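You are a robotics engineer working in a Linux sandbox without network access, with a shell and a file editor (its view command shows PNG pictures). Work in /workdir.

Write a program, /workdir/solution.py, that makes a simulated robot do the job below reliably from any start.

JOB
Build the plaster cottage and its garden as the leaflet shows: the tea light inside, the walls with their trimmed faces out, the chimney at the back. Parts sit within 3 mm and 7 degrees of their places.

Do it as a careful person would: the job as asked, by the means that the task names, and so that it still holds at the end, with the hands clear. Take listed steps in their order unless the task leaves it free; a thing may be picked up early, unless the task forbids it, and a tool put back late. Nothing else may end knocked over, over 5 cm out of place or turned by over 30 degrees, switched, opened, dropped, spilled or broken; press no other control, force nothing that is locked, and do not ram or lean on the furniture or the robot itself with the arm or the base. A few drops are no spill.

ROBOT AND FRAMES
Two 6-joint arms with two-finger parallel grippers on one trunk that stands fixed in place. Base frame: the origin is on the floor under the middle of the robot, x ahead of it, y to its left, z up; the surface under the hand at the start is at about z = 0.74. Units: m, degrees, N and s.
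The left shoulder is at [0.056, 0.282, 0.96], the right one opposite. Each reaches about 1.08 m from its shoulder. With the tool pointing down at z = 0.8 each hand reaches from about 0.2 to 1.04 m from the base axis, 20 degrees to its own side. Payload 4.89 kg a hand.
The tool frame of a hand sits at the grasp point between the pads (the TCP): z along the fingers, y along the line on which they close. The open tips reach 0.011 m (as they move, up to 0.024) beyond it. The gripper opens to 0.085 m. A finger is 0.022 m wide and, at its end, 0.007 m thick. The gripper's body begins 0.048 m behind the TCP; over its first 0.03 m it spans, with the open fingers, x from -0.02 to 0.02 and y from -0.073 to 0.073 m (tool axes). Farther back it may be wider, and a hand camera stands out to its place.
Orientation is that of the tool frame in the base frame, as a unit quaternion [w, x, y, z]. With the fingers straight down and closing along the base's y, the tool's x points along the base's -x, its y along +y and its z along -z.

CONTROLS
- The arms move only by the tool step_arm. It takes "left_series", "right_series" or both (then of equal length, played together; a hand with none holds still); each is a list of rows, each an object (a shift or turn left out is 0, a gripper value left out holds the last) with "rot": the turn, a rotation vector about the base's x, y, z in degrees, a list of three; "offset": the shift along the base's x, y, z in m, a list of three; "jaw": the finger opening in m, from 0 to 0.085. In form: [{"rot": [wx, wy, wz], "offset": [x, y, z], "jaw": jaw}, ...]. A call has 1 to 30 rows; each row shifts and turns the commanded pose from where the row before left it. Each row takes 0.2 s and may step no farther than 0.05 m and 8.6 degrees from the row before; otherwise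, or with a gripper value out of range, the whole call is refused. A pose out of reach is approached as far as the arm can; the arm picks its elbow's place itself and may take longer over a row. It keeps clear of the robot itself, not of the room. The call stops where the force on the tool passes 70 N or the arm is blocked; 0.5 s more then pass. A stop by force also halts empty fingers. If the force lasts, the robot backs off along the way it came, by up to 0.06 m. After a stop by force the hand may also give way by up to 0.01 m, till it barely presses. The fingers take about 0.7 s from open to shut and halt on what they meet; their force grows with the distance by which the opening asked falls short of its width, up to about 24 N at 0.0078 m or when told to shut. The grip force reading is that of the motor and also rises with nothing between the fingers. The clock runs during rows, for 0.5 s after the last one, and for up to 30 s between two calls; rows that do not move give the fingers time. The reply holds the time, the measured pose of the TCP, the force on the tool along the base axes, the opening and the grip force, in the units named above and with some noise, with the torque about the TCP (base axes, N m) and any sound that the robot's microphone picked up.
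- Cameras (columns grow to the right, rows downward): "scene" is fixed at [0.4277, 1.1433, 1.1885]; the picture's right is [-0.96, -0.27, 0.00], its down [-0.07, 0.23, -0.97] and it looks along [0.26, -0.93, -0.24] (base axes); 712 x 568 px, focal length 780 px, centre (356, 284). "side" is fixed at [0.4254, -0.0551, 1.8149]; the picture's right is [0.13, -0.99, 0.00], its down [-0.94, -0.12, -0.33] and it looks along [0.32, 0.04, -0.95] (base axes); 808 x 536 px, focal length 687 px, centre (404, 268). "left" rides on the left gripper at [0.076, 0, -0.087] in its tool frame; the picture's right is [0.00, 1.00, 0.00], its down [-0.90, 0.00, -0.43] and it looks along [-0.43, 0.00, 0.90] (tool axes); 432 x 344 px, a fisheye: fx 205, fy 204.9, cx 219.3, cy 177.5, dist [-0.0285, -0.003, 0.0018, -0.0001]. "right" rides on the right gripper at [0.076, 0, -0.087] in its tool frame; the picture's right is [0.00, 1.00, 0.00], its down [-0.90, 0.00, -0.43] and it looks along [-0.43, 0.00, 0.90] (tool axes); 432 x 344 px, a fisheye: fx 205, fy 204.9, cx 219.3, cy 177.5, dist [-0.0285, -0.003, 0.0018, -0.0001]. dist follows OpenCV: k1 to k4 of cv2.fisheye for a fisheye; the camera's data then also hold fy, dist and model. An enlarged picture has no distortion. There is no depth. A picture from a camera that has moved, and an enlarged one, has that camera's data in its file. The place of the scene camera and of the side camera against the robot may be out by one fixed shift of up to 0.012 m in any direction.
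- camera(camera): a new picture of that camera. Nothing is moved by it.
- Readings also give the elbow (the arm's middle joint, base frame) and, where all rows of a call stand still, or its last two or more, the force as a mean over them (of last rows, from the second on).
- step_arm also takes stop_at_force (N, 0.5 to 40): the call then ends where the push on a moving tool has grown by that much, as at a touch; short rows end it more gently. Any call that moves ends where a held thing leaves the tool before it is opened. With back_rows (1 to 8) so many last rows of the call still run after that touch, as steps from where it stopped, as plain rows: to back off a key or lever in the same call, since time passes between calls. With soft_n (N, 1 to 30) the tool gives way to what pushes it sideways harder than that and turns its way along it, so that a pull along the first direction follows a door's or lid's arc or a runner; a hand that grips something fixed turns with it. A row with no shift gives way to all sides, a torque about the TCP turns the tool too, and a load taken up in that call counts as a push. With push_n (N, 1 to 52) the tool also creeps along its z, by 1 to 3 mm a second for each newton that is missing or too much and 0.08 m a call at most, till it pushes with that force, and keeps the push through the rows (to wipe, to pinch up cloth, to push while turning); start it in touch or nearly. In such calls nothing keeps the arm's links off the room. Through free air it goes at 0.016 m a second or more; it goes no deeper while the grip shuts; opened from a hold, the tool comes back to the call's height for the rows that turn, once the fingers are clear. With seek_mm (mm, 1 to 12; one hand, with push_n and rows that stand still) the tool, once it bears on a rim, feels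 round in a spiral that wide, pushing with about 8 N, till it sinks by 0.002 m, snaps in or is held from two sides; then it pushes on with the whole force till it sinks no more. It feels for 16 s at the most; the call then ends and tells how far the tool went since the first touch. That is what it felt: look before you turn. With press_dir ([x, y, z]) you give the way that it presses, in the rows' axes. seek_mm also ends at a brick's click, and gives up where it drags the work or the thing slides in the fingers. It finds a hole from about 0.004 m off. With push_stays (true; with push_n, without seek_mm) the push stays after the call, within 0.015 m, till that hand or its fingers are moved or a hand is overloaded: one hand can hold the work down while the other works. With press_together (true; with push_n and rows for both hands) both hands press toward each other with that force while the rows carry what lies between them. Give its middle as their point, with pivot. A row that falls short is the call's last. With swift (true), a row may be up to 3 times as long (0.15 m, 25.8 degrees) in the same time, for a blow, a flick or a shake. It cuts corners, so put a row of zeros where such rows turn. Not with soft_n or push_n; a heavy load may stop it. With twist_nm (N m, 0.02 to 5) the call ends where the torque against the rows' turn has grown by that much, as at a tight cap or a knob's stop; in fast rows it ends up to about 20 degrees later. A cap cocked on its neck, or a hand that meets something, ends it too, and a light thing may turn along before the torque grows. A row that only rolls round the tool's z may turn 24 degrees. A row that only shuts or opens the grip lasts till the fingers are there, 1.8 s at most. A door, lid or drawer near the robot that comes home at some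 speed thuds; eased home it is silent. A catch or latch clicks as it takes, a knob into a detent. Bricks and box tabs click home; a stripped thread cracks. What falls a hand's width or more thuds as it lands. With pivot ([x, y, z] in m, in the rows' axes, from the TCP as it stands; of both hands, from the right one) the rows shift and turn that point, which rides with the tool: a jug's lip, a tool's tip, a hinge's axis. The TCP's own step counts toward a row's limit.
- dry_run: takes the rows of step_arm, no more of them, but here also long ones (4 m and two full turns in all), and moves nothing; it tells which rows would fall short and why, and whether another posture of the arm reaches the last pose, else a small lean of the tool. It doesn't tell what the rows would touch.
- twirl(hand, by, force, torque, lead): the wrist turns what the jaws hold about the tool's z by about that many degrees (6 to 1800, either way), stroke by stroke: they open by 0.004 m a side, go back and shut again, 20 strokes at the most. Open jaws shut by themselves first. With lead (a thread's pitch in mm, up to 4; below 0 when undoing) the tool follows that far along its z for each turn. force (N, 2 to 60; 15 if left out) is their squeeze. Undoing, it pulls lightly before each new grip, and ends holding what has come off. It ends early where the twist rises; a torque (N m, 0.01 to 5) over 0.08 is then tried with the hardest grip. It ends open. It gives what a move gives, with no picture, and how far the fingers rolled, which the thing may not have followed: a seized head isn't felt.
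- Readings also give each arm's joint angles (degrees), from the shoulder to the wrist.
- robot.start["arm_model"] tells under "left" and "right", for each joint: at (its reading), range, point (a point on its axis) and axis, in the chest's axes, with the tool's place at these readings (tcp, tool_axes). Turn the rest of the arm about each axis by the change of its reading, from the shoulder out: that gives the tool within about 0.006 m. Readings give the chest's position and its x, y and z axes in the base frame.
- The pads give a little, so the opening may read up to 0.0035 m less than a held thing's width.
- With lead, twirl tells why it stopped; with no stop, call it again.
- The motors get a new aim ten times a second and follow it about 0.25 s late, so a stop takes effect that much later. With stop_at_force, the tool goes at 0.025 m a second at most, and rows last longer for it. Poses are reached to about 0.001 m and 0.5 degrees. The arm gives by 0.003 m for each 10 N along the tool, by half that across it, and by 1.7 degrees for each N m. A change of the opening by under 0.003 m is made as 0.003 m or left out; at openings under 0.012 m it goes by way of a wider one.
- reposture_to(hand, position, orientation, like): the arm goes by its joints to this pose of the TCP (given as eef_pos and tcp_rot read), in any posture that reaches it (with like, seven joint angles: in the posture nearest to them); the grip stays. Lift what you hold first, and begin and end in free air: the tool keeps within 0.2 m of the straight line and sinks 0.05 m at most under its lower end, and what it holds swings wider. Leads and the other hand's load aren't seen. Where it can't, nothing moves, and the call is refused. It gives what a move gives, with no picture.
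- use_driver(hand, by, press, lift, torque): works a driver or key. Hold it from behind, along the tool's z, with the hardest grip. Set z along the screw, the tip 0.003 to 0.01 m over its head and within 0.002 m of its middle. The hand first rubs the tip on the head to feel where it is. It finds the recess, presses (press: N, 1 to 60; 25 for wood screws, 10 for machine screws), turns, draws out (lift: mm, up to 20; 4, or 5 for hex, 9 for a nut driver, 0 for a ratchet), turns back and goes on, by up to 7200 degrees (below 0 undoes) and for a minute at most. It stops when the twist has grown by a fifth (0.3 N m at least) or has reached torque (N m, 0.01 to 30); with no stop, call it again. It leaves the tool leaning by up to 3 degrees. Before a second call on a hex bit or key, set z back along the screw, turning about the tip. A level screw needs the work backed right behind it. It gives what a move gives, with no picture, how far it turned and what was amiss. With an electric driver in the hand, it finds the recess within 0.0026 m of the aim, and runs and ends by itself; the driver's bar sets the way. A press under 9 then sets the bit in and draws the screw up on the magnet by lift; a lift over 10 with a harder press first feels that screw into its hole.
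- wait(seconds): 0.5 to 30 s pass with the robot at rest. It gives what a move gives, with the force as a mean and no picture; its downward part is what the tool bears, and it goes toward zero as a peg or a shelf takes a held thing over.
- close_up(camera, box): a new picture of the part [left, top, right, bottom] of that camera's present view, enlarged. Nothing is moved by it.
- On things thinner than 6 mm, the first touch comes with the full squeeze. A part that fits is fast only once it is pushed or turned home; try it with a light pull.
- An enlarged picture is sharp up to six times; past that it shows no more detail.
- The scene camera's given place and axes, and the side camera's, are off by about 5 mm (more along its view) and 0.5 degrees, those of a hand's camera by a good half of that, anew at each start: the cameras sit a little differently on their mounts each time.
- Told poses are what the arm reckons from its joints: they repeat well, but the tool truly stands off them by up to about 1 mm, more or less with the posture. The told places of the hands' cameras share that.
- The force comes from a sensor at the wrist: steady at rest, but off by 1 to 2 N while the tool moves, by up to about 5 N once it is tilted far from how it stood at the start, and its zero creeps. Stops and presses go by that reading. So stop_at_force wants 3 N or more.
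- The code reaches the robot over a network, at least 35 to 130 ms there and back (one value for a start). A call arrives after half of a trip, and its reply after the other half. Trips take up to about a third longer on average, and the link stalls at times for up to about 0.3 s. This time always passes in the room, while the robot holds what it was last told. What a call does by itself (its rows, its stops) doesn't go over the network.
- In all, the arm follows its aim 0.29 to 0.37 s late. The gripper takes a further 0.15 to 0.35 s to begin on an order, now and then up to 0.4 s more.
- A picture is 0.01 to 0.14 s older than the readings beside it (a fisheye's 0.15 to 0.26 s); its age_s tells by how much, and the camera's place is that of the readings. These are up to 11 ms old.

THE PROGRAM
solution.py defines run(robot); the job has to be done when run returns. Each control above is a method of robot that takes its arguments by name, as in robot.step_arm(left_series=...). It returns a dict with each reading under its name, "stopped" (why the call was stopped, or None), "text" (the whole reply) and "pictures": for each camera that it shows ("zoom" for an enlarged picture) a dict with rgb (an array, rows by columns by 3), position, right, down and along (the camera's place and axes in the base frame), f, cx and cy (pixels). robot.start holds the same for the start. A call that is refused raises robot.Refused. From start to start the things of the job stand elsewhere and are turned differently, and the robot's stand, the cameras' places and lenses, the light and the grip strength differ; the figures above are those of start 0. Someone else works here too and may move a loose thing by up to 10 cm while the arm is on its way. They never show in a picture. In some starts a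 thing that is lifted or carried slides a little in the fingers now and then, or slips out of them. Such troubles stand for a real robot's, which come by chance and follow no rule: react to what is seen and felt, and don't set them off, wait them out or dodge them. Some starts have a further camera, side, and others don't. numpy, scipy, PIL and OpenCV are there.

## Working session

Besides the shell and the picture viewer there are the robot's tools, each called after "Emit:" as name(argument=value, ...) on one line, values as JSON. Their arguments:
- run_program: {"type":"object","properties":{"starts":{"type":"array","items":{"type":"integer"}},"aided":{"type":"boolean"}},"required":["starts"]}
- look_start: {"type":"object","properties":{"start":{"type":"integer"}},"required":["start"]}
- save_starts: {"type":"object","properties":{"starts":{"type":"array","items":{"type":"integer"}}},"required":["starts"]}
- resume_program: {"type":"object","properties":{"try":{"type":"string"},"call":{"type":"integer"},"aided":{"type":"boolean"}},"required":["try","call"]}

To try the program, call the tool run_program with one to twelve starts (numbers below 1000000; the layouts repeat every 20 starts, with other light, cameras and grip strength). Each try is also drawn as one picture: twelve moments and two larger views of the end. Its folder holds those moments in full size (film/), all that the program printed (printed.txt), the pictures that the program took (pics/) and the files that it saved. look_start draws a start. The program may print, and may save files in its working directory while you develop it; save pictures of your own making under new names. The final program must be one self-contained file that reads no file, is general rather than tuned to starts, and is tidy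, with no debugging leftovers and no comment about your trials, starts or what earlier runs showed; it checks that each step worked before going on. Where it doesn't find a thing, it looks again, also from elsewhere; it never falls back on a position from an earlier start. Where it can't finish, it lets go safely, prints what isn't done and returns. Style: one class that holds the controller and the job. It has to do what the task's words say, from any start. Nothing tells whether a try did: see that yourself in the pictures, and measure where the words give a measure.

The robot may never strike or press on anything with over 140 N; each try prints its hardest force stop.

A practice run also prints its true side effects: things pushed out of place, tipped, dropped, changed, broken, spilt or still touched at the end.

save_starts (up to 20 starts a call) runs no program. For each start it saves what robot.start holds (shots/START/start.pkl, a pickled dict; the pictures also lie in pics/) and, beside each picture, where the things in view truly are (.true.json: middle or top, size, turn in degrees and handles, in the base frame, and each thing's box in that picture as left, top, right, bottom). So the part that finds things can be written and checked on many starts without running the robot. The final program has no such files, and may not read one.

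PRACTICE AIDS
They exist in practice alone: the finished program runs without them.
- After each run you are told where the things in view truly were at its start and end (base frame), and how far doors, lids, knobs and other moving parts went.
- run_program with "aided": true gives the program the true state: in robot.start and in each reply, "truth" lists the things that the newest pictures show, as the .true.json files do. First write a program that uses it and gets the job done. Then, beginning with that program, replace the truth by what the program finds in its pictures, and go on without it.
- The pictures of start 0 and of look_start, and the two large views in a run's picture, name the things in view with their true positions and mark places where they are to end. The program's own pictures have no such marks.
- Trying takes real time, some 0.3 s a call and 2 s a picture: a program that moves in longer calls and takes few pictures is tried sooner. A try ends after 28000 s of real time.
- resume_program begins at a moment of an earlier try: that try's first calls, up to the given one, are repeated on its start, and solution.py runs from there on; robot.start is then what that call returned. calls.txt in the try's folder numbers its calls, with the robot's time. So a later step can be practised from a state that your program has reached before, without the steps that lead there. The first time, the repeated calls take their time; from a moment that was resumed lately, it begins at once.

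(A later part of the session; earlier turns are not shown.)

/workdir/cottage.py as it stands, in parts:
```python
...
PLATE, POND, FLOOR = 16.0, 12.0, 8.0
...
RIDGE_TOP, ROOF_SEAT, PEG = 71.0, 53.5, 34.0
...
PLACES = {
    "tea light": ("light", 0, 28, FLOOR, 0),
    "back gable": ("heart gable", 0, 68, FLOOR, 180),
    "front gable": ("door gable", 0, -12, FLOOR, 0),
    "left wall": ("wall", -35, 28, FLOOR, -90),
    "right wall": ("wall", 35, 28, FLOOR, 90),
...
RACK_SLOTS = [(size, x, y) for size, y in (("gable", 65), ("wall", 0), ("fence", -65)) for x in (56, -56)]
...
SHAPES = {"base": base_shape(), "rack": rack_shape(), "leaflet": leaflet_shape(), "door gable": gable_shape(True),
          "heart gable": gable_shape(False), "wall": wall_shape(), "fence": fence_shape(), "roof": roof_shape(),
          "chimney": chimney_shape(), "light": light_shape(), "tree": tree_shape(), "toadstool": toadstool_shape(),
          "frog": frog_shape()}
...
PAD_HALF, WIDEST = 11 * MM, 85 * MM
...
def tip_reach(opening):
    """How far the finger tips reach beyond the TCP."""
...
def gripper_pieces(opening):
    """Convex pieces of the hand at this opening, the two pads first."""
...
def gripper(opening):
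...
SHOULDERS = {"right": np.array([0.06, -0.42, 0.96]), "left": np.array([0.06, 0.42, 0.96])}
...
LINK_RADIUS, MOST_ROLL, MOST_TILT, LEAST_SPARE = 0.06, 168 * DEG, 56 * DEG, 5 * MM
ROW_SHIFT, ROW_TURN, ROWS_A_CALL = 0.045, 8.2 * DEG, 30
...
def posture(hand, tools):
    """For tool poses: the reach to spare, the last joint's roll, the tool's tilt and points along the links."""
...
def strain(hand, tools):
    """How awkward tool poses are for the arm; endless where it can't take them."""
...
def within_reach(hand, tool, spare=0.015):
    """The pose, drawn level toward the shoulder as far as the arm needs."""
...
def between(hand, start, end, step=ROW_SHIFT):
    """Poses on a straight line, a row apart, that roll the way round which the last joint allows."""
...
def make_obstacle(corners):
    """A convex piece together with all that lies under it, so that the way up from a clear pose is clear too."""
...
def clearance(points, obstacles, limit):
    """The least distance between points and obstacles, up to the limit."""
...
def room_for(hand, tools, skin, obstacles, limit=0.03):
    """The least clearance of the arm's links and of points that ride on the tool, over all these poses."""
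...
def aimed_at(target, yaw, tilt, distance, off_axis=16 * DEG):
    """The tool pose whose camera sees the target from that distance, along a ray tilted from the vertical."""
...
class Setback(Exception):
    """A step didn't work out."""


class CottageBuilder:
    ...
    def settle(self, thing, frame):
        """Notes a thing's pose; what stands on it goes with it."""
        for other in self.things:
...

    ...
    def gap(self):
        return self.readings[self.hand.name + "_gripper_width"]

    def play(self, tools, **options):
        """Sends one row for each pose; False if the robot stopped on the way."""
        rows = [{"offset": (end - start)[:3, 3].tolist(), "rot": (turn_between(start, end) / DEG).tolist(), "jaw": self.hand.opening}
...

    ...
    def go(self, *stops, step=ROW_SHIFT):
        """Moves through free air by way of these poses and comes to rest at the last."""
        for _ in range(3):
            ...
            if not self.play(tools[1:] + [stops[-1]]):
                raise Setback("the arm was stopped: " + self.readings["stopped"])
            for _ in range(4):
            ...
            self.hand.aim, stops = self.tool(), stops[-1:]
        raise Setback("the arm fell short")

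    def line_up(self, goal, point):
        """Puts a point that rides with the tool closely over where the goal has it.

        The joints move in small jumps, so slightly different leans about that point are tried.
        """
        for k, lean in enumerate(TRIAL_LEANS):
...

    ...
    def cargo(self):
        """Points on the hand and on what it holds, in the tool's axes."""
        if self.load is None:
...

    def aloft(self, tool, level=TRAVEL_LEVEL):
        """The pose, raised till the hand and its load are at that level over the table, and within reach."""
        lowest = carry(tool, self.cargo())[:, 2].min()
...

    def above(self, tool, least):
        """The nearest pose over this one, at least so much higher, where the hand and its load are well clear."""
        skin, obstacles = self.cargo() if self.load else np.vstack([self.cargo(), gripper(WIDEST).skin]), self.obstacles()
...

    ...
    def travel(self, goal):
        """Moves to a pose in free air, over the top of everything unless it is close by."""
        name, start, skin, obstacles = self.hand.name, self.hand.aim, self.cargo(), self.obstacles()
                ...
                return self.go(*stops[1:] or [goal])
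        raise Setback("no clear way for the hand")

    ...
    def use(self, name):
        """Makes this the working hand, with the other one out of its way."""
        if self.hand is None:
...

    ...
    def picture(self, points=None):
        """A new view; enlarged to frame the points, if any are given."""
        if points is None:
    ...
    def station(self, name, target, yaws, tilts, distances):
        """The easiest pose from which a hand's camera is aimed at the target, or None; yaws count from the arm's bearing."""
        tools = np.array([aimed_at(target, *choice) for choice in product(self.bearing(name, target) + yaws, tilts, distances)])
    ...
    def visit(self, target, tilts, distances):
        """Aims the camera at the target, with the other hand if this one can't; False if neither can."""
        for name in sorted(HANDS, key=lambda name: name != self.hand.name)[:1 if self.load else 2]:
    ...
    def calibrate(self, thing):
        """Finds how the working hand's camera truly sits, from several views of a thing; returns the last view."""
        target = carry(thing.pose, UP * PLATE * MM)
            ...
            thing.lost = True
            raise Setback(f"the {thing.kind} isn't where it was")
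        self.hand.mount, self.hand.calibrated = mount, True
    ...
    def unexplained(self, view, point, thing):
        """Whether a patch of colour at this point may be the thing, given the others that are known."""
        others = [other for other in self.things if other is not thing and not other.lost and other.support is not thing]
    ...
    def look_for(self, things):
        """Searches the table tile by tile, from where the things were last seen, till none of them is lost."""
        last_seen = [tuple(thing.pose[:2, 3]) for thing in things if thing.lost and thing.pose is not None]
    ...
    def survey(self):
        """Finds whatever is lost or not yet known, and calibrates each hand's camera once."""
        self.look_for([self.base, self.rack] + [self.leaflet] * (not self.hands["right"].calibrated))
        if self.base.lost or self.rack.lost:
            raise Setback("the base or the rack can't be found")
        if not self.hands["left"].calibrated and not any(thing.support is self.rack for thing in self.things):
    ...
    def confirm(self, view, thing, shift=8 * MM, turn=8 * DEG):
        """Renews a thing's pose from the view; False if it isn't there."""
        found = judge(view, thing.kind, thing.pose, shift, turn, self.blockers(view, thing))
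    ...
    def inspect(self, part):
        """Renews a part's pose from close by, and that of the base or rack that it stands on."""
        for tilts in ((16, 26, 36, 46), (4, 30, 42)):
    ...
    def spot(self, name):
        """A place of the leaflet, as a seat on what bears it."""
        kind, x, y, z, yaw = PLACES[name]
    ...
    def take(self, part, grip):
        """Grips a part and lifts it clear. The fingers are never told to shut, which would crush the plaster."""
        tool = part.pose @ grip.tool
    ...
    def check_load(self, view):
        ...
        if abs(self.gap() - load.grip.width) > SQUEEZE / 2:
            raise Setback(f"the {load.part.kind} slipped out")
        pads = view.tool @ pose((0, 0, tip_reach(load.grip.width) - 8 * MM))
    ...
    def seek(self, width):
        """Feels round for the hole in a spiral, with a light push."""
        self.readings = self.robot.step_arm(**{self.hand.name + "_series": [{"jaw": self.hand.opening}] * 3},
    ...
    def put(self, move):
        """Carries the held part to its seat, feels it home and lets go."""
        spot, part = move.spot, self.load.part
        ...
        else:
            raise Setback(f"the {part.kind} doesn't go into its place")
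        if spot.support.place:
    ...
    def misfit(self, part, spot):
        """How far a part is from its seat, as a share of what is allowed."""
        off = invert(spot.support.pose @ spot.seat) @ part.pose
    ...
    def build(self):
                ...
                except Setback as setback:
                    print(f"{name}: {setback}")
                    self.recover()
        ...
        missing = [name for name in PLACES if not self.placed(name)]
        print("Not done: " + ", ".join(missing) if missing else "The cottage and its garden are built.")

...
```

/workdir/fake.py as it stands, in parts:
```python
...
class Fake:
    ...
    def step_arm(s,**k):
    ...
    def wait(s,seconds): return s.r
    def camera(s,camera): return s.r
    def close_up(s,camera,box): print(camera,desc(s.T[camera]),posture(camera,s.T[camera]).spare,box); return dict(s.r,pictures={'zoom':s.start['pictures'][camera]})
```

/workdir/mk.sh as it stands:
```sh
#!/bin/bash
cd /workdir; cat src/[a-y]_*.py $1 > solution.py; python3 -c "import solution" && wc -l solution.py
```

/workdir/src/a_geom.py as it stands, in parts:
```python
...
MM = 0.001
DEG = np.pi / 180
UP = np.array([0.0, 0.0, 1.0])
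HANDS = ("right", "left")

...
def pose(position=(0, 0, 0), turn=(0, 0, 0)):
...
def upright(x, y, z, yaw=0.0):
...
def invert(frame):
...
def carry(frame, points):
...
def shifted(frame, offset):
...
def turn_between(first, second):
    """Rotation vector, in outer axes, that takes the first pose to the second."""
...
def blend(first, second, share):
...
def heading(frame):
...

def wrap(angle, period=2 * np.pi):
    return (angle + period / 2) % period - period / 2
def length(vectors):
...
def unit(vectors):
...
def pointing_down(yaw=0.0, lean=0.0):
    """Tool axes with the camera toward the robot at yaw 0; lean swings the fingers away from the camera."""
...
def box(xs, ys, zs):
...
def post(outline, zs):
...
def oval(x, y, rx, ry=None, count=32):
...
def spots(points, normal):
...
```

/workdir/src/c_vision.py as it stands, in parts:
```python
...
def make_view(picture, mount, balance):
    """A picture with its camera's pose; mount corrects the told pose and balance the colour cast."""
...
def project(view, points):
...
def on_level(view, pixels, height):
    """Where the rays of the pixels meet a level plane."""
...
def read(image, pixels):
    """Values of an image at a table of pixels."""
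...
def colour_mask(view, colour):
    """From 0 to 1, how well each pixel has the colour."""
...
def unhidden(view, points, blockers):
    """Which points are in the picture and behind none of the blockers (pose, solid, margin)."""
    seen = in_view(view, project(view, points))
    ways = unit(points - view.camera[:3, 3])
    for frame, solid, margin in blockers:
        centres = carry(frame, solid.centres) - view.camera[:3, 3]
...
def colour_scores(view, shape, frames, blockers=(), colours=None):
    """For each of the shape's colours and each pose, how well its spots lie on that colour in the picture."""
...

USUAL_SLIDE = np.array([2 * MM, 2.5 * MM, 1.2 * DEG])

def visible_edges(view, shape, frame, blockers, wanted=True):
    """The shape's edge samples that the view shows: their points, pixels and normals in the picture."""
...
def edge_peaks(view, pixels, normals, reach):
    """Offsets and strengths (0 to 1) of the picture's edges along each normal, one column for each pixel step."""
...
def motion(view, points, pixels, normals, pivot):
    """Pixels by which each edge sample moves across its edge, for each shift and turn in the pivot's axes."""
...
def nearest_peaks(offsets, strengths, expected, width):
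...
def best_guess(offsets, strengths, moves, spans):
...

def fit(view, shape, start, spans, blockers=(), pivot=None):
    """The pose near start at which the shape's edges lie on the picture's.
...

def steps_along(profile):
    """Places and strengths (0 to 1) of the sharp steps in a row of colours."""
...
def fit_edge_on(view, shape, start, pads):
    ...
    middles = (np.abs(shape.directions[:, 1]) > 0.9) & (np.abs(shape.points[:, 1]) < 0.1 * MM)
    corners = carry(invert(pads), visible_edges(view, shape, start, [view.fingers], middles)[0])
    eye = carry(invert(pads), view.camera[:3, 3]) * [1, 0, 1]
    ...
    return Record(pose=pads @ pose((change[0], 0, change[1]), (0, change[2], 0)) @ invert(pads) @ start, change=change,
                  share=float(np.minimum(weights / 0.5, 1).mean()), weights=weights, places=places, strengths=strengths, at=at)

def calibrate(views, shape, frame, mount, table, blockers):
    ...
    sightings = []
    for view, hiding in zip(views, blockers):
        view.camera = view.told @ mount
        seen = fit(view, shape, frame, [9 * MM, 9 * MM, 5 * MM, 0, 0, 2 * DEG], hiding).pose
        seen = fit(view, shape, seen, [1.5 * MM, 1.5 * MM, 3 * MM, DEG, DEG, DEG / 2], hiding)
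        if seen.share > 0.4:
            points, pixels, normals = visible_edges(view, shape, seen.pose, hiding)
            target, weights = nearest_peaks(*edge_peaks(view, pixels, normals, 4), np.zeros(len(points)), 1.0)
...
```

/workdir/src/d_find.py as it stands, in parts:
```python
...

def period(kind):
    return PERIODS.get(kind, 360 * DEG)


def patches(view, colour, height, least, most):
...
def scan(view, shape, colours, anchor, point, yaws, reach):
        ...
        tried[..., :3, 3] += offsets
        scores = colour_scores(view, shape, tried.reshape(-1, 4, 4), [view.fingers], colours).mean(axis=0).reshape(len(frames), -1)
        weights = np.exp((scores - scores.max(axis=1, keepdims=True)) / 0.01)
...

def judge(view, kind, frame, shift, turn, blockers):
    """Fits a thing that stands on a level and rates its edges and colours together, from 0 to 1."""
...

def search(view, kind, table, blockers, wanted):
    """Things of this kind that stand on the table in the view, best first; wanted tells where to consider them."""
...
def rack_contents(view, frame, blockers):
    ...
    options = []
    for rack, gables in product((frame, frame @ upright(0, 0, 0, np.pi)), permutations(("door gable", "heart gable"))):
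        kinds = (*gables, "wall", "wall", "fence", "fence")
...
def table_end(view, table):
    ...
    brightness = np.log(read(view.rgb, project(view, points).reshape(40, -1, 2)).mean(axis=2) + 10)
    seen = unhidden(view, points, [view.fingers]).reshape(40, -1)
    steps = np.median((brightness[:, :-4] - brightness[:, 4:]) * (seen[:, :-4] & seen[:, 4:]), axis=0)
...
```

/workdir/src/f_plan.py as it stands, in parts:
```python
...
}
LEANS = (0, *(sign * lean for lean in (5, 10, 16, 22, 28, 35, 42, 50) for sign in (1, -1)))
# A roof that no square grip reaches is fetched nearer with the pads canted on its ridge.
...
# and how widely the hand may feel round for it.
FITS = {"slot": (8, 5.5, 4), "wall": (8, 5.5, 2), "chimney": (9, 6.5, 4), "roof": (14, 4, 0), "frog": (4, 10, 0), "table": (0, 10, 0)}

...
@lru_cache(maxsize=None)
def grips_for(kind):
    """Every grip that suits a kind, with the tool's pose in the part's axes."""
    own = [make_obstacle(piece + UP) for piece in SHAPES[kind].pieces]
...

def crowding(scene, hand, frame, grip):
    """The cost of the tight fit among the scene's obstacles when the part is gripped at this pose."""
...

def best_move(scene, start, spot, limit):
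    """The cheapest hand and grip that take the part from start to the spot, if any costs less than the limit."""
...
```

```bash
cd /workdir && for s in 1 2 3 4 5 6 7 8; do echo -n "$s: "; grep gripped runs/018_start$s/log.txt | awk '{printf "%s/%s ", $(NF-1), $NF}'; echo; done; grep -n -i "crash\|shatter" -r runs/01[3-7]*/log.txt runs/01[3-7]*/printed.txt 2>/dev/null | head
```

```text
1: 35.6/9.9 9.9/8.6 9.9/8.9 9.9/10.1 9.9/9.9 22.0/21.2 24.9/20.8 31.9/20.7 32.3/20.5 27.9/21.1 
2: 35.3/22.1 10.1/25.4 10.1/30.7 10.1/30.8 10.1/30.3 22.1/30.1 24.8/28.9 31.9/21.5 32.3/24.2 27.9/23.2 31.9/24.0 8.0/30.8 8.0/32.4 
3: 35.2/23.0 9.9/24.3 9.9/33.2 9.9/32.4 9.9/31.3 22.1/31.5 24.8/24.7 32.0/23.8 32.0/23.2 28.0/24.2 32.0/22.9 8.0/34.4 8.0/32.3 
4: 35.2/16.9 10.0/18.2 10.0/19.1 10.0/19.0 10.0/19.4 10.0/19.2 22.1/17.8 
5: 35.2/17.1 9.9/22.3 9.9/22.1 9.9/21.4 9.9/22.0 22.1/21.7 25.0/20.7 32.0/16.9 32.3/17.9 28.2/21.0 31.7/17.8 8.0/30.0 8.0/29.9 
6: 35.2/16.9 10.0/27.0 10.0/26.1 10.0/27.3 10.0/21.9 22.1/25.1 24.8/20.7 31.9/19.9 31.9/16.3 28.1/21.0 31.6/16.9 7.9/35.2 7.9/35.2 
7: 35.2/12.6 10.0/16.0 10.0/15.5 10.0/16.6 10.0/16.6 21.8/17.8 24.8/18.2 32.6/17.8 31.8/17.3 28.1/17.8 31.4/17.6 8.1/21.7 8.1/20.0 
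8: 35.5/12.3 10.0/20.0 10.0/20.1 10.0/20.0 10.0/20.6 10.0/19.4 10.0/20.5 10.0/20.7 10.0/19.6 10.0/20.5 
runs/013_start3/printed.txt:25:heard: crash
runs/014_start3/printed.txt:16:0 141.6 [-0.3  0.1  0.1] 0.0109 41.0 -59.951  heard: crash
```

```bash
cd /workdir && cut -c1-110 runs/014_start3/printed.txt | head -24; ls runs | tr '\n' ' '; cut -c1-110 runs/015_start3/printed.txt | head -30
```

```text
['stopped', 'text', 't', 'chest position', 'chest axes', 'truth', 'pictures', 'arm_model']
11 100.4 [-0.5  0.5  0.3] 0.0109 0.0 0.798  
10.3 102.8 [-0.4  0.4  0.2] 0.0109 0.0 0.798  
10 105.4 [-0.4  0.4  0. ] 0.0099 1.5 0.798  
9.7 107.9 [-0.6  0.2  0. ] 0.0099 0.6 0.798  
9.4 110.5 [-0.5  0.3  0.3] 0.0099 0.1 0.798  
9 112.9 [-0.5  0.1  0.2] 0.0099 0.6 0.798  
8.5 115.4 [-0.7  0.4  0. ] 0.0099 24.3 0.798  
8 118.2 [-0.6  0.2  0.2] 0.0099 24.6 0.798  
7 120.8 [-0.5  0.3  0.1] 0.0099 25.2 0.798  
6 123.5 [-0.5  0.1  0.1] 0.0099 24.7 0.798  
5 126.5 [-0.6  0.2  0.1] 0.0099 26.9 0.798  
4 133.5 [-0.6  0.2  0.2] 0.0099 19.8 0.798  
3 136.2 [-0.7  0.2  0.2] 0.0099 26.1 0.798  
2 139.0 [-0.7  0.2  0.3] 0.0099 26.8 0.798  
0 141.6 [-0.3  0.1  0.1] 0.0109 41.0 -59.951  heard: crash
dict_keys(['stopped', 'text', 't', 'left_eef_pos', 'left_tcp_rot', 'left_force', 'left_mean force', 'left_torq
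002_start0 003_start0 004_start0 005_start0 006_start0 008_start1 008_start10 008_start12 008_start14 009_start20 009_start21 009_start22 009_start23 009_start25 009_start26 009_start30 009_start31 009_start32 009_start33 009_start34 009_start37 010_start0 011_start0 011_start21 012_start0 012_start1 012_start2 012_start3 012_start4 012_start5 013_start3 014_start3 015_start3 016_start0 017_start0 018_start1 018_start2 018_start3 018_start4 018_start5 018_start6 018_start7 018_start8 019_start100 019_start101 019_start102 019_start103 019_start104 019_start105 019_start106 019_start4 grip [-0.6  0.5  0.2] 0.0099 25.9 0.8252 ([0.706, 0.075, 0.798], 1)  
side [-1.7  1.3 -0.3] 0.0099 24.9 0.8252 ([0.707, 0.075, 0.798], 1)  
side [-1.1  0.6 -0.3] 0.0099 25.6 0.8254 ([0.71, 0.074, 0.798], 1)  
down [-0.4 -1.4  4. ] 0.0099 26.3 0.8254 ([0.707, 0.075, 0.797], 0)  
down [1.  0.  6.9] 0.0099 25.7 0.8254 ([0.707, 0.075, 0.797], 0)  
down [-1.5 -2.4 10.4] 0.0099 25.9 0.8254 ([0.707, 0.075, 0.797], 0)  
down [-0.6 -1.  14.3] 0.0099 25.7 0.8253 ([0.707, 0.075, 0.797], 0)  
down [-1.4 -1.6 18. ] 0.0099 25.5 0.8253 ([0.707, 0.075, 0.797], 0)  
down [-1.8 -2.4 21.7] 0.0099 25.5 0.8253 ([0.707, 0.075, 0.797], 0)  
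down [-3.6 -3.3 24.7] 0.0099 26.6 0.825 ([0.707, 0.076, 0.797], 0)  
down [-4.  -3.  25.3] 0.0099 25.9 0.8238 ([0.707, 0.076, 0.797], 0)  
```

```bash
cd /workdir && cp -r src src_bak2 && python3 - <<'E'
import re
def sub(f,a,b,n=1):
    s=open(f).read(); assert s.count(a)>=1,(f,a); open(f,'w').write(s.replace(a,b) if n==0 else s.replace(a,b,n))
def cut(f,a,b,new):
    s=open(f).read(); i=s.index(a); j=s.index(b,i) if b else len(s); open(f,'w').write(s[:i]+new+s[j:])
f='src/a_geom.py'
sub(f,'UP = np.array([0.0, 0.0, 1.0])\n','X, Y, UP = np.eye(3)\n')
sub(f,'def wrap(angle','''def tilt_of(frame):
    return np.arccos(np.clip(frame[2, 2], -1, 1))


def way_up(tool):
    """The steepest way that leaves what lies between the pads untouched."""
    return unit(UP - tool[:3, 1] * tool[2, 1])


def wrap(angle''')
f='src/c_vision.py'
sub(f,'''    """Which points are in the picture and behind none of the blockers (pose, solid, margin)."""''','''    """Which points are in the picture, behind neither the fingers nor a blocker (pose, solid, margin)."""''')
sub(f,'for frame, solid, margin in blockers:','for frame, solid, margin in (view.fingers, *blockers):')
cut(f,'def fit(view,','def steps_along','''def fit(views, shape, start, spans, blockers=(), pivot=None):
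    """The pose near start at which the shape's edges lie on those in the views.

    spans gives how far it may shift and turn along the pivot's axes (upright through the shape if left out);
    a span of 0 locks that freedom. share tells how much of the visible edge was found.
    """
    spans = np.array(spans, float)
    free = spans > 0
    pivot = pose(carry(start, shape.middle)) if pivot is None else pivot
    change = np.zeros(6)
    found = Record(pose=start)
    for scope in (1, 0.3, 0, 0):
        edges = [(view, *visible_edges(view, shape, found.pose, blockers)) for view in views]
        edges = [entry for entry in edges if len(entry[1]) >= 12]
        if not edges:
            return Record(pose=start, share=0.0, count=0, change=np.zeros(6))
        moves = np.vstack([motion(*entry, pivot @ pose(change[:3])) for entry in edges])[:, free]
        reach = int(min(80, np.percentile(np.abs(moves) @ spans[free], 90) * scope)) + 4
        offsets, strengths = np.concatenate([edge_peaks(view, pixels, normals, reach) for view, _, pixels, normals in edges], axis=1)
        step, width = best_guess(offsets, strengths, moves, spans[free] * scope) if scope else (np.zeros(free.sum()), 1.0)
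        prior = np.diag((2 / spans[free]) ** 2) * len(moves) / INDEPENDENT_SAMPLES
        for width in (1.5 * width, width, max(0.9, width / 2), max(0.9, width / 2)):
            target, weights = nearest_peaks(offsets, strengths, moves @ step, width)
            step = np.linalg.solve((moves.T * weights) @ moves + prior, (moves.T * weights) @ target - prior @ change[free])
        change[free] += step
        target, weights = nearest_peaks(offsets, strengths, moves @ step, 1.5)
        found = Record(pose=pivot @ pose(change[:3], change[3:]) @ invert(pivot) @ start, change=change,
                       share=float(np.minimum(weights / 0.5, 1).mean()), count=len(moves))
    return found


''')
sub(f,'USUAL_SLIDE = np.array([2 * MM, 2.5 * MM, 1.2 * DEG])','INDEPENDENT_SAMPLES = 30\nUSUAL_SLIDE = np.array([1.2 * MM, 4 * MM, 1.5 * DEG])')
sub(f,'shape, start, [view.fingers], middles)','shape, start, (), middles)')
sub(f,', weights=weights, places=places, strengths=strengths, at=at)',')')
sub(f,'''    for view, hiding in zip(views, blockers):
        view.camera = view.told @ mount
        seen = fit(view, shape, frame, [9 * MM, 9 * MM, 5 * MM, 0, 0, 2 * DEG], hiding).pose
        seen = fit(view, shape, seen, [1.5 * MM, 1.5 * MM, 3 * MM, DEG, DEG, DEG / 2], hiding)
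        if seen.share > 0.4:
            points, pixels, normals = visible_edges(view, shape, seen.pose, hiding)''','''    for view in views:
        view.camera = view.told @ mount
        seen = fit([view], shape, frame, [9 * MM, 9 * MM, 5 * MM, 0, 0, 2 * DEG], blockers).pose
        seen = fit([view], shape, seen, [1.5 * MM, 1.5 * MM, 3 * MM, DEG, DEG, DEG / 2], blockers)
        if seen.share > 0.4:
            points, pixels, normals = visible_edges(view, shape, seen.pose, blockers)''')
f='src/d_find.py'
sub(f,'tried.reshape(-1, 4, 4), [view.fingers], colours)','tried.reshape(-1, 4, 4), (), colours)')
sub(f,'points, [view.fingers]).reshape','points, ()).reshape')
cut(f,'def judge(','def search(','''def rate(views, shape, found, blockers):
    """Adds to a fit its merit, from 0 to 1 for edges and colours together, and the part of the shape that is in plain sight."""
    scores = np.mean([colour_scores(view, shape, [found.pose], blockers) for view in views], axis=0)
    found.merit = found.share * (scores.mean() + scores.min()) / 2
    found.whole = np.mean([unhidden(view, carry(found.pose, shape.points[::3]), blockers) for view in views])
    return found


def judge(view, kind, frame, shift, turn, blockers):
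    """Fits and rates a thing that may have slid and turned on its level."""
    spans = [shift, shift, 0, 0, 0, turn if period(kind) or tilt_of(frame) > STANDING else 0]
    return rate([view], SHAPES[kind], fit([view], SHAPES[kind], frame, spans, blockers), blockers)


''')
sub(f,'\n\n\ndef period(kind)','''
STANDING = 5 * DEG
# The tilts (degrees, about its x) at which a kind lies on its side, and others at which it may come to rest.
PANEL_TILTS = ((90, -90), (0, 15, -15, 35, -35, 55, -55, 72, -72, 105, -105))
TILTS = {"door gable": PANEL_TILTS, "heart gable": PANEL_TILTS, "wall": PANEL_TILTS, "fence": PANEL_TILTS,
         "roof": ((), (0, 15, -15)), "chimney": ((85,), (0, 45, 180)), "light": ((90,), (0, 25)),
         "tree": ((93,), (0, 25, 70, 115)), "toadstool": ((76,), (0, 25, 50, 105, 180)), "frog": ((), (0, 25, -25, 180))}


def period(kind)''')
open(f,'a').write('''

# ---------------------------------------------------------------- finding a part that has fallen

HUNT_RADIUS, HUNT_PIXEL, HUNT_BORDER, DIRECTIONS = 0.12, 1.2 * MM, 56, 8


def tipped(kind, tilt):
    """The pose of a part that rests on the origin, tilted by so many degrees."""
    frame = pose(turn=(tilt * DEG, 0, 0))
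    return shifted(frame, -np.r_[carry(frame, SHAPES[kind].middle)[:2], carry(frame, SHAPES[kind].corners)[:, 2].min()])


def plumb_view(view, centre):
    """The view as a camera in the same place would take it straight down, framing the hunt round the centre."""
    half, offset = round(HUNT_RADIUS / HUNT_PIXEL) + HUNT_BORDER, (view.camera[:3, 3] - centre) / HUNT_PIXEL
    steps = np.arange(-half, half + 1) * HUNT_PIXEL
    rgb = read(view.rgb, project(view, centre + steps[:, None, None] * X + steps[None, :, None] * Y))
    plumb = make_view({"rgb": rgb, "position": view.camera[:3, 3], "right": Y, "down": X, "along": -UP, "f": offset[2],
                       "cx": half + 0.5 + offset[1], "cy": half + 0.5 + offset[0]}, np.eye(4), 1)
    plumb.fingers = view.fingers
    return plumb


def edge_map(view, angle):
    """From 0 to 1, how near each pixel lies to an edge whose normal has this angle."""
    dx, dy = view.slopes
    across, along = length(dx * np.cos(angle) + dy * np.sin(angle)), length(dy * np.cos(angle) - dx * np.sin(angle))
    strength = np.maximum(across - 2 * view.grain, 0) / (across + 3 * view.grain) * (across > 2.5 * along)
    return cv2.GaussianBlur(cv2.dilate(strength, np.ones((3, 3))), (0, 0), 1.2)


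def likely_poses(view, kind, centre, blockers, count=24):
    """Distinct poses round the centre, of any tilt, at which a part would give edges and colours like those in the view."""
    shape, view = SHAPES[kind], plumb_view(view, centre + UP * 0.02)
    pixels = np.dstack(np.meshgrid(*map(np.arange, view.size))).reshape(-1, 2)
    free = unhidden(view, on_level(view, pixels, centre[2] + 0.02), blockers).reshape(view.size)
    maps = [edge_map(view, k * np.pi / DIRECTIONS) for k in range(DIRECTIONS)] + [colour_mask(view, colour) for colour in shape.marks]
    span = len(free) - 2 * HUNT_BORDER
    windows = np.lib.stride_tricks.sliding_window_view(np.float32(maps) * free, (span, span), axis=(1, 2))[..., ::2, ::2]

    def response(layers, pixels):
        columns, rows = np.clip(np.rint(pixels).astype(int) - span // 2, 0, 2 * HUNT_BORDER).T
        return windows[layers, rows, columns].mean(axis=0)

    tries = []
    for tilt in sum(TILTS[kind], ()):
        for yaw in np.arange(0, (2 * np.pi if tilt % 180 else period(kind)) or DEG, 5 * MM / shape.radius):
            frame = upright(*centre + UP * FLOOR * MM, yaw) @ tipped(kind, tilt)
            _, pixels, normals = visible_edges(view, shape, frame, ())
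            every = slice(0, None, len(pixels) // 100 + 1)
            layers = np.rint(np.arctan2(normals[:, 1], normals[:, 0]) * DIRECTIONS / np.pi).astype(int) % DIRECTIONS
            scores = response(layers[every], pixels[every])
            for layer, marks in enumerate(shape.marks.values(), DIRECTIONS):
                points = carry(frame, marks[:, :3])
                facing = (unit(view.camera[:3, 3] - points) * (marks[:, 3:] @ frame[:3, :3].T)).sum(axis=1) > 0.3
                scores *= 0.5 + 0.5 * response(layer, project(view, points[facing][:30])) if facing.any() else 0.9
            row, column = np.unravel_index(scores.argmax(), scores.shape)
            middle = carry(frame, shape.middle)
            found = on_level(view, project(view, middle) + 2 * np.array([column, row]) - span // 2, middle[2])
            tries.append((scores.max(), shifted(frame, found - middle)))
    chosen = []
    for _, frame in sorted(tries, key=lambda entry: -entry[0]):
        corners = carry(frame, shape.corners)
        if len(chosen) < count and all(length(corners - carry(other, shape.corners)).mean() > shape.radius / 5 for other in chosen):
            chosen.append(frame)
    return chosen


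def hunt(views, kind, frames, blockers):
    """The best fit to all the views of a part that is free to shift and turn from any of these poses."""
    shape, results = SHAPES[kind], []
    for frame in frames:
        middle = carry(frame, shape.middle)
        ray = unit(views[0].camera[:3, 3] - middle)
        frame = fit(views, shape, frame, [2 * MM, 2 * MM, 14 * MM, 0, 0, 0], blockers, pose(middle, np.cross(UP, ray))).pose
        spans = [3 * MM] * 3 + [12 * DEG, 12 * DEG, 12 * DEG * bool(period(kind))]
        found = rate(views, shape, fit(views, shape, frame, spans, blockers, frame @ pose(shape.middle)), blockers)
        found.merit *= min(1.0, found.whole / 0.7)
        results.append(found)
    return max(results, key=lambda found: found.merit)


def squared_up(kind, frame, table):
    """A fitted pose with its x made level where the part's symmetry allows, and plumb on a known level where it nearly is."""
    if tilt_of(frame) > STANDING:
        turns = np.arange(0, 2 * np.pi, period(kind) or DEG / 2)
        return min((frame @ upright(0, 0, 0, turn) for turn in turns), key=lambda turned: -turned[2, 1])
    levels = table + np.array([0, PLATE, *(place[3] for place in PLACES.values() if place[0] == kind)]) * MM
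    level = levels[np.abs(levels - frame[2, 3]).argmin()]
    middle = carry(frame, SHAPES[kind].middle)
    return upright(*middle[:2], level if abs(level - frame[2, 3]) < 3 * MM else frame[2, 3], heading(frame)) @ pose(-SHAPES[kind].middle * (X + Y))
''')
f='src/f_plan.py'
sub(f,'LEANS = (0,','''# Further ways to take a part that has fallen over: the height of the point on it, the line on which the pads close, the width.
LOW_GRIPS = {"door gable": [(42, X, 80)], "heart gable": [(42, X, 80)], "wall": [(30, X, 68), (28, UP, 56)],
             "fence": [(22, X, 61), (19.5, UP, 39)], "roof": [], "chimney": [(25, X, 24.8)], "light": [(11, X, 35.5)],
             "tree": [(40, X, 32.5)], "toadstool": [(24, X, 32)], "frog": [(5, X, 38.2)]}
LOW_DEPTHS, MOST_CANT = (1, 2, 3.2, 6), 20 * DEG
LEANS = (0,''')
sub(f,'"roof": (14, 4, 0)','"roof": (14, 6, 0)')
sub(f,'''def grips_for(kind):
    """Every grip that suits a kind, with the tool's pose in the part's axes."""''','''def usual_grips(kind):
    """Every grip that suits a standing part of a kind, with the tool's pose in the part's axes."""''')
sub(f,'def crowding(','''def grips_for(kind, frame):
    """The usual grips, and for a fallen part those from above with the pads' lowest corner a little under the point."""
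    grips = list(usual_grips(kind))
    for (height, axis, width), sign, lean, depth in product(LOW_GRIPS[kind] * int(tilt_of(frame) > STANDING), (1, -1), LEANS, LOW_DEPTHS):
        across, width = frame[:3, :3] @ axis * sign, width * MM
        point = upright(*carry(frame, UP * height * MM), np.arctan2(-across[0], across[1])) @ pose(turn=X * np.arcsin(across[2]))
        tool = pointing_down(0, lean * DEG)
        pad = carry(tool, gripper_pieces(width)[0])
        lowest = pad[:, 2].min()
        tool = shifted(tool, (-pad[pad[:, 2] < lowest + 8 * MM, 0].mean(), 0, -lowest - depth * MM))
        grips.append(Record(tool=invert(frame) @ point @ tool, width=width, opening=min(width + PLAY, WIDEST),
                            handicap=2 / depth, canted=False))
    return grips


def crowding(''')
cut(f,'def best_move(',None,'''def best_move(scene, start, spots, limit, grips=None, hands=HANDS):
    """The cheapest hand, grip and spot for taking the part from start, if any costs less than the limit."""
    grips, best = grips or grips_for(scene.kind, start), None
    grips = [grip for grip in grips if abs((start @ grip.tool)[2, 1]) < np.sin(MOST_CANT) and not (grip.canted and spots[0].place)]
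    if not grips:
        return None
    seats = [(spot, spot.seat @ turn) for spot in spots for turn in symmetries(scene.kind)]
    frames = np.array([start] + [spot.support.pose @ seat for spot, seat in seats])
    tools = frames[:, None] @ np.array([grip.tool for grip in grips])
    usable = (np.abs(tools[..., 2, 1]) < np.sin(MOST_CANT)) & (tools[..., 2, 2] < -np.cos(MOST_TILT))
    usable &= usable[0]
    for hand in hands:
        strains = np.full(usable.shape, np.inf)
        strains[usable] = np.maximum(strain(hand, tools[usable]), strain(hand, shifted(tools[usable], UP * HOVER)) / 2)
        bounds = strains[0] + strains[1:] + [grip.handicap for grip in grips] + CHANGE_OF_HANDS * (hand != scene.hand)
        for j, k in zip(*np.unravel_index(np.argsort(bounds, axis=None), bounds.shape)):
            if not bounds[j, k] < limit:
                break
            cost = bounds[j, k] + crowding(scene, hand, start, grips[k])
            if cost < limit:
                cost += crowding(scene, hand, frames[j + 1], grips[k])
            if cost < limit:
                best, limit = Record(hand=hand, grip=grips[k], spot=seats[j][0], seat=seats[j][1], cost=cost), cost
    return best


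def first_move(scene, start, goals, rests):
    """The move to one of the goals, or to one of the resting spots where two moves are much easier than one."""
    best, grips = best_move(scene, start, goals, np.inf), grips_for(scene.kind, start)
    limit = (best.cost if best else 200) - RELAY
    for rest in rests if limit > 0 else ():
        first = best_move(scene, start, [rest], limit, grips)
        second = first and best_move(scene, rest.support.pose @ first.seat, goals, limit - first.cost)
        if second:
            best, limit = first, first.cost + second.cost
            best.cost = limit + RELAY
    return best
''')
E
cat > src/h_robot.py <<'E'


# ---------------------------------------------------------------- the controller and the job

TABLE, TABLE_TINT = 0.74, np.array([0.93, 1.0, 1.05])
NEAREST_WALL = -0.55
TRAVEL_LEVEL = 0.125
PARKS = {"right": (0.36, -0.33, 1.05), "left": (0.33, 0.48, 1.05)}
TILES = [(0.93, -0.28), (0.93, -0.5), (0.93, -0.72), (0.67, -0.72), (0.67, -0.5), (0.67, -0.28), (0.67, -0.05), (0.93, -0.05),
         (0.93, 0.18), (0.67, 0.18)]
TILE_RADIUS = 0.175
KIT = ("leaflet", "base", "rack", "roof", "tree", "tree", "toadstool", "frog", "light", "chimney")
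FURNISHINGS = ("leaflet", "base", "rack")
SURE, LIKELY = 0.5, 0.3
TOUCH, DRIFT_GAIN = 4.0, 0.25
TRIAL_LEANS = [(0, 0), (0.12, 0.12), (-0.12, -0.12), (-0.12, 0.12), (0.12, -0.12)]
SQUEEZE, APPROACH = 4 * MM, 12 * MM
BETWEEN_GABLES = 60 * MM
NUDGES = (0, 1.2, -1.2, 0, 2.4, -2.4)
MOVES, ATTEMPTS, GOOD_FIT = 6, 7, 0.75


class Setback(Exception):
    """A step didn't work out."""


class CottageBuilder:
    def __init__(self, robot):
        self.robot, self.readings = robot, robot.start
        self.hands = {}
        for name in HANDS:
            lens, tool = make_view(robot.start["pictures"][name], np.eye(4), 1), self.tool(name)
            self.hands[name] = Record(name=name, aim=tool, opening=WIDEST, lens=lens, seat=invert(tool) @ lens.told,
                                      mount=np.eye(4), balance=colour_balance(lens, TABLE, TABLE_TINT), calibrated=False)
        self.hand = None
        self.load = None
        self.things = []
        self.table = Record(pose=upright(0, 0, TABLE), place=None, front=np.inf)
        for kind in KIT:
            self.add(kind)
        self.leaflet, self.base, self.rack = self.things[:3]
        self.wall = min(NEAREST_WALL, posture("right", self.tool("right")).links[:, 1].min() - LINK_RADIUS - 0.025)

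    # ------------------------------------------------------------ what is known of the things

    def add(self, kind, frame=None, support=None):
        thing = Record(kind=kind, shape=SHAPES[kind], pose=None, support=support, place=None, lost=True, obstacles=[])
        self.things.append(thing)
        if frame is not None:
            self.settle(thing, frame)

    def settle(self, thing, frame):
        """Notes a thing's pose; what stands on it goes with it."""
        for other in self.things:
            if other.support is thing:
                self.settle(other, frame @ invert(thing.pose) @ other.pose)
        if thing.pose is None:
            self.table.front = min(self.table.front, carry(frame, thing.shape.corners)[:, 0].min())
        touchable = UP * 2 * MM * (thing is self.base and tilt_of(frame) < STANDING)
        thing.pose, thing.lost = frame, False
        thing.obstacles = [make_obstacle(carry(frame, piece) - touchable) for piece in thing.shape.pieces]

    def miss(self, thing):
        """Notes that a thing has to be found again, and returns the setback that this is."""
        thing.lost, thing.support, thing.place, thing.obstacles = True, None, None, []
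        return Setback(f"the {thing.kind} isn't where it was")

    def obstacles(self, but=None):
        room = [box((0, 2), (-2, 2), [TABLE]), box((-1, 2), (-2, self.wall), [3])]
        held = self.load.part if self.load else but
        standing = [thing for thing in self.things if held is None or not (thing is held or self.load and thing.support is held)]
        return [make_obstacle(piece) for piece in room] + [piece for thing in standing for piece in thing.obstacles]

    def blockers(self, but=None):
        """What may hide a thing: all the others whose poses are sure."""
        return [(thing.pose, thing.shape.solid, 1.5 * MM) for thing in self.things
                if thing is not but and not thing.lost and not (thing.support and thing.support.lost)]

    # ------------------------------------------------------------ moving

    def tool(self, name=None):
        name = name or self.hand.name
        w, x, y, z = self.readings[name + "_tcp_rot"]
        return pose(self.readings[name + "_eef_pos"], Rotation.from_quat([x, y, z, w]).as_rotvec())

    def gap(self):
        return self.readings[self.hand.name + "_gripper_width"]

    def play(self, tools, **options):
        """Sends one row for each pose; False if the robot stopped on the way."""
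        rows = [{"offset": (end - start)[:3, 3].tolist(), "rot": (turn_between(start, end) / DEG).tolist(), "jaw": self.hand.opening}
                for start, end in zip([self.hand.aim, *tools], tools)]
        self.hand.aim = tools[-1]
        for first in range(0, len(rows), ROWS_A_CALL):
            self.readings = self.robot.step_arm(**{self.hand.name + "_series": rows[first:first + ROWS_A_CALL]}, **options)
            if self.readings["stopped"]:
                self.hand.aim = self.tool()
                return False
        return True

    def near(self, goal):
        return length((goal - self.tool())[:3, 3]) < 2 * MM and length(turn_between(self.tool(), goal)) < DEG

    def go(self, *stops, step=ROW_SHIFT):
        """Moves through free air by way of these poses and comes to rest at the last."""
        for _ in range(3):
            tools = [self.hand.aim]
            for stop in stops:
                tools += between(self.hand.name, tools[-1], stop, step)
            if not self.play(tools[1:] + [stops[-1]]):
                raise Setback("the arm was " + self.readings["stopped"])
            for _ in range(4):
                if self.near(stops[-1]):
                    self.hand.aim = blend(self.hand.aim, self.tool(), DRIFT_GAIN)
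                    return
                self.readings = self.robot.wait(seconds=0.5)
            self.hand.aim, stops = self.tool(), stops[-1:]
        raise Setback("the arm fell short")

    def line_up(self, goal, point):
        """Puts a point that rides with the tool closely over where the goal has it.

        The joints move in small jumps, so slightly different leans about that point are tried.
        """
        for k, lean in enumerate(TRIAL_LEANS):
            self.go(goal @ pose(point) @ pose(turn=(*np.radians(lean), 0)) @ pose(-point), step=0.01)
            if length((carry(self.tool(), point) - carry(goal, point))[:2]) < (0.35 + 0.07 * k) * MM:
                break

    def feel(self, offset, step):
        """Moves slowly by the offset; False if something is met on the way."""
        start, way = self.hand.aim, unit(offset)
        free = self.play(between(self.hand.name, start, shifted(start, offset), step), stop_at_force=TOUCH)
        if not free:
            self.hand.aim = shifted(start, way * (way @ (self.tool() - start)[:3, 3]))
        return free

    def set_fingers(self, opening):
        self.hand.opening = opening
        self.play([self.hand.aim])

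    def cargo(self):
        """Points on the hand and on what it holds, in the tool's axes."""
        if self.load is None:
            return gripper(self.hand.opening).skin
        shape = self.load.part.shape
        return np.vstack([gripper(self.load.grip.width).skin, carry(self.load.held, np.vstack([shape.corners, shape.points]))])

    def aloft(self, tool, level=TRAVEL_LEVEL):
        """The pose, raised till the hand and its load are at that level over the table, and within reach."""
        lowest = carry(tool, self.cargo())[:, 2].min()
        return within_reach(self.hand.name, shifted(tool, UP * max(0.0, TABLE + level - lowest)))

    def above(self, tool, least):
        """The nearest pose over this one, at least so much higher, where the hand and its load are well clear."""
        skin, obstacles = self.cargo() if self.load else np.vstack([self.cargo(), gripper(WIDEST).skin]), self.obstacles()
        for lift in np.arange(least, 0.16, 0.01):
            raised = within_reach(self.hand.name, shifted(tool, way_up(tool) * lift), LEAST_SPARE)
            if clearance(carry(raised, skin), obstacles, 0.02) > 0.011:
                break
        return raised

    def berth(self, tool):
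        """The pose, or one a little to its side from which the load passes its neighbours better on the way up or down."""
        points, obstacles = carry(tool, self.cargo()), self.obstacles()
        offsets = np.vstack([np.zeros(3), post(oval(0, 0, 7 * MM, count=8), [0])])
        best = max(offsets, key=lambda offset: clearance(points + offset, obstacles, 6 * MM) - 0.3 * length(offset))
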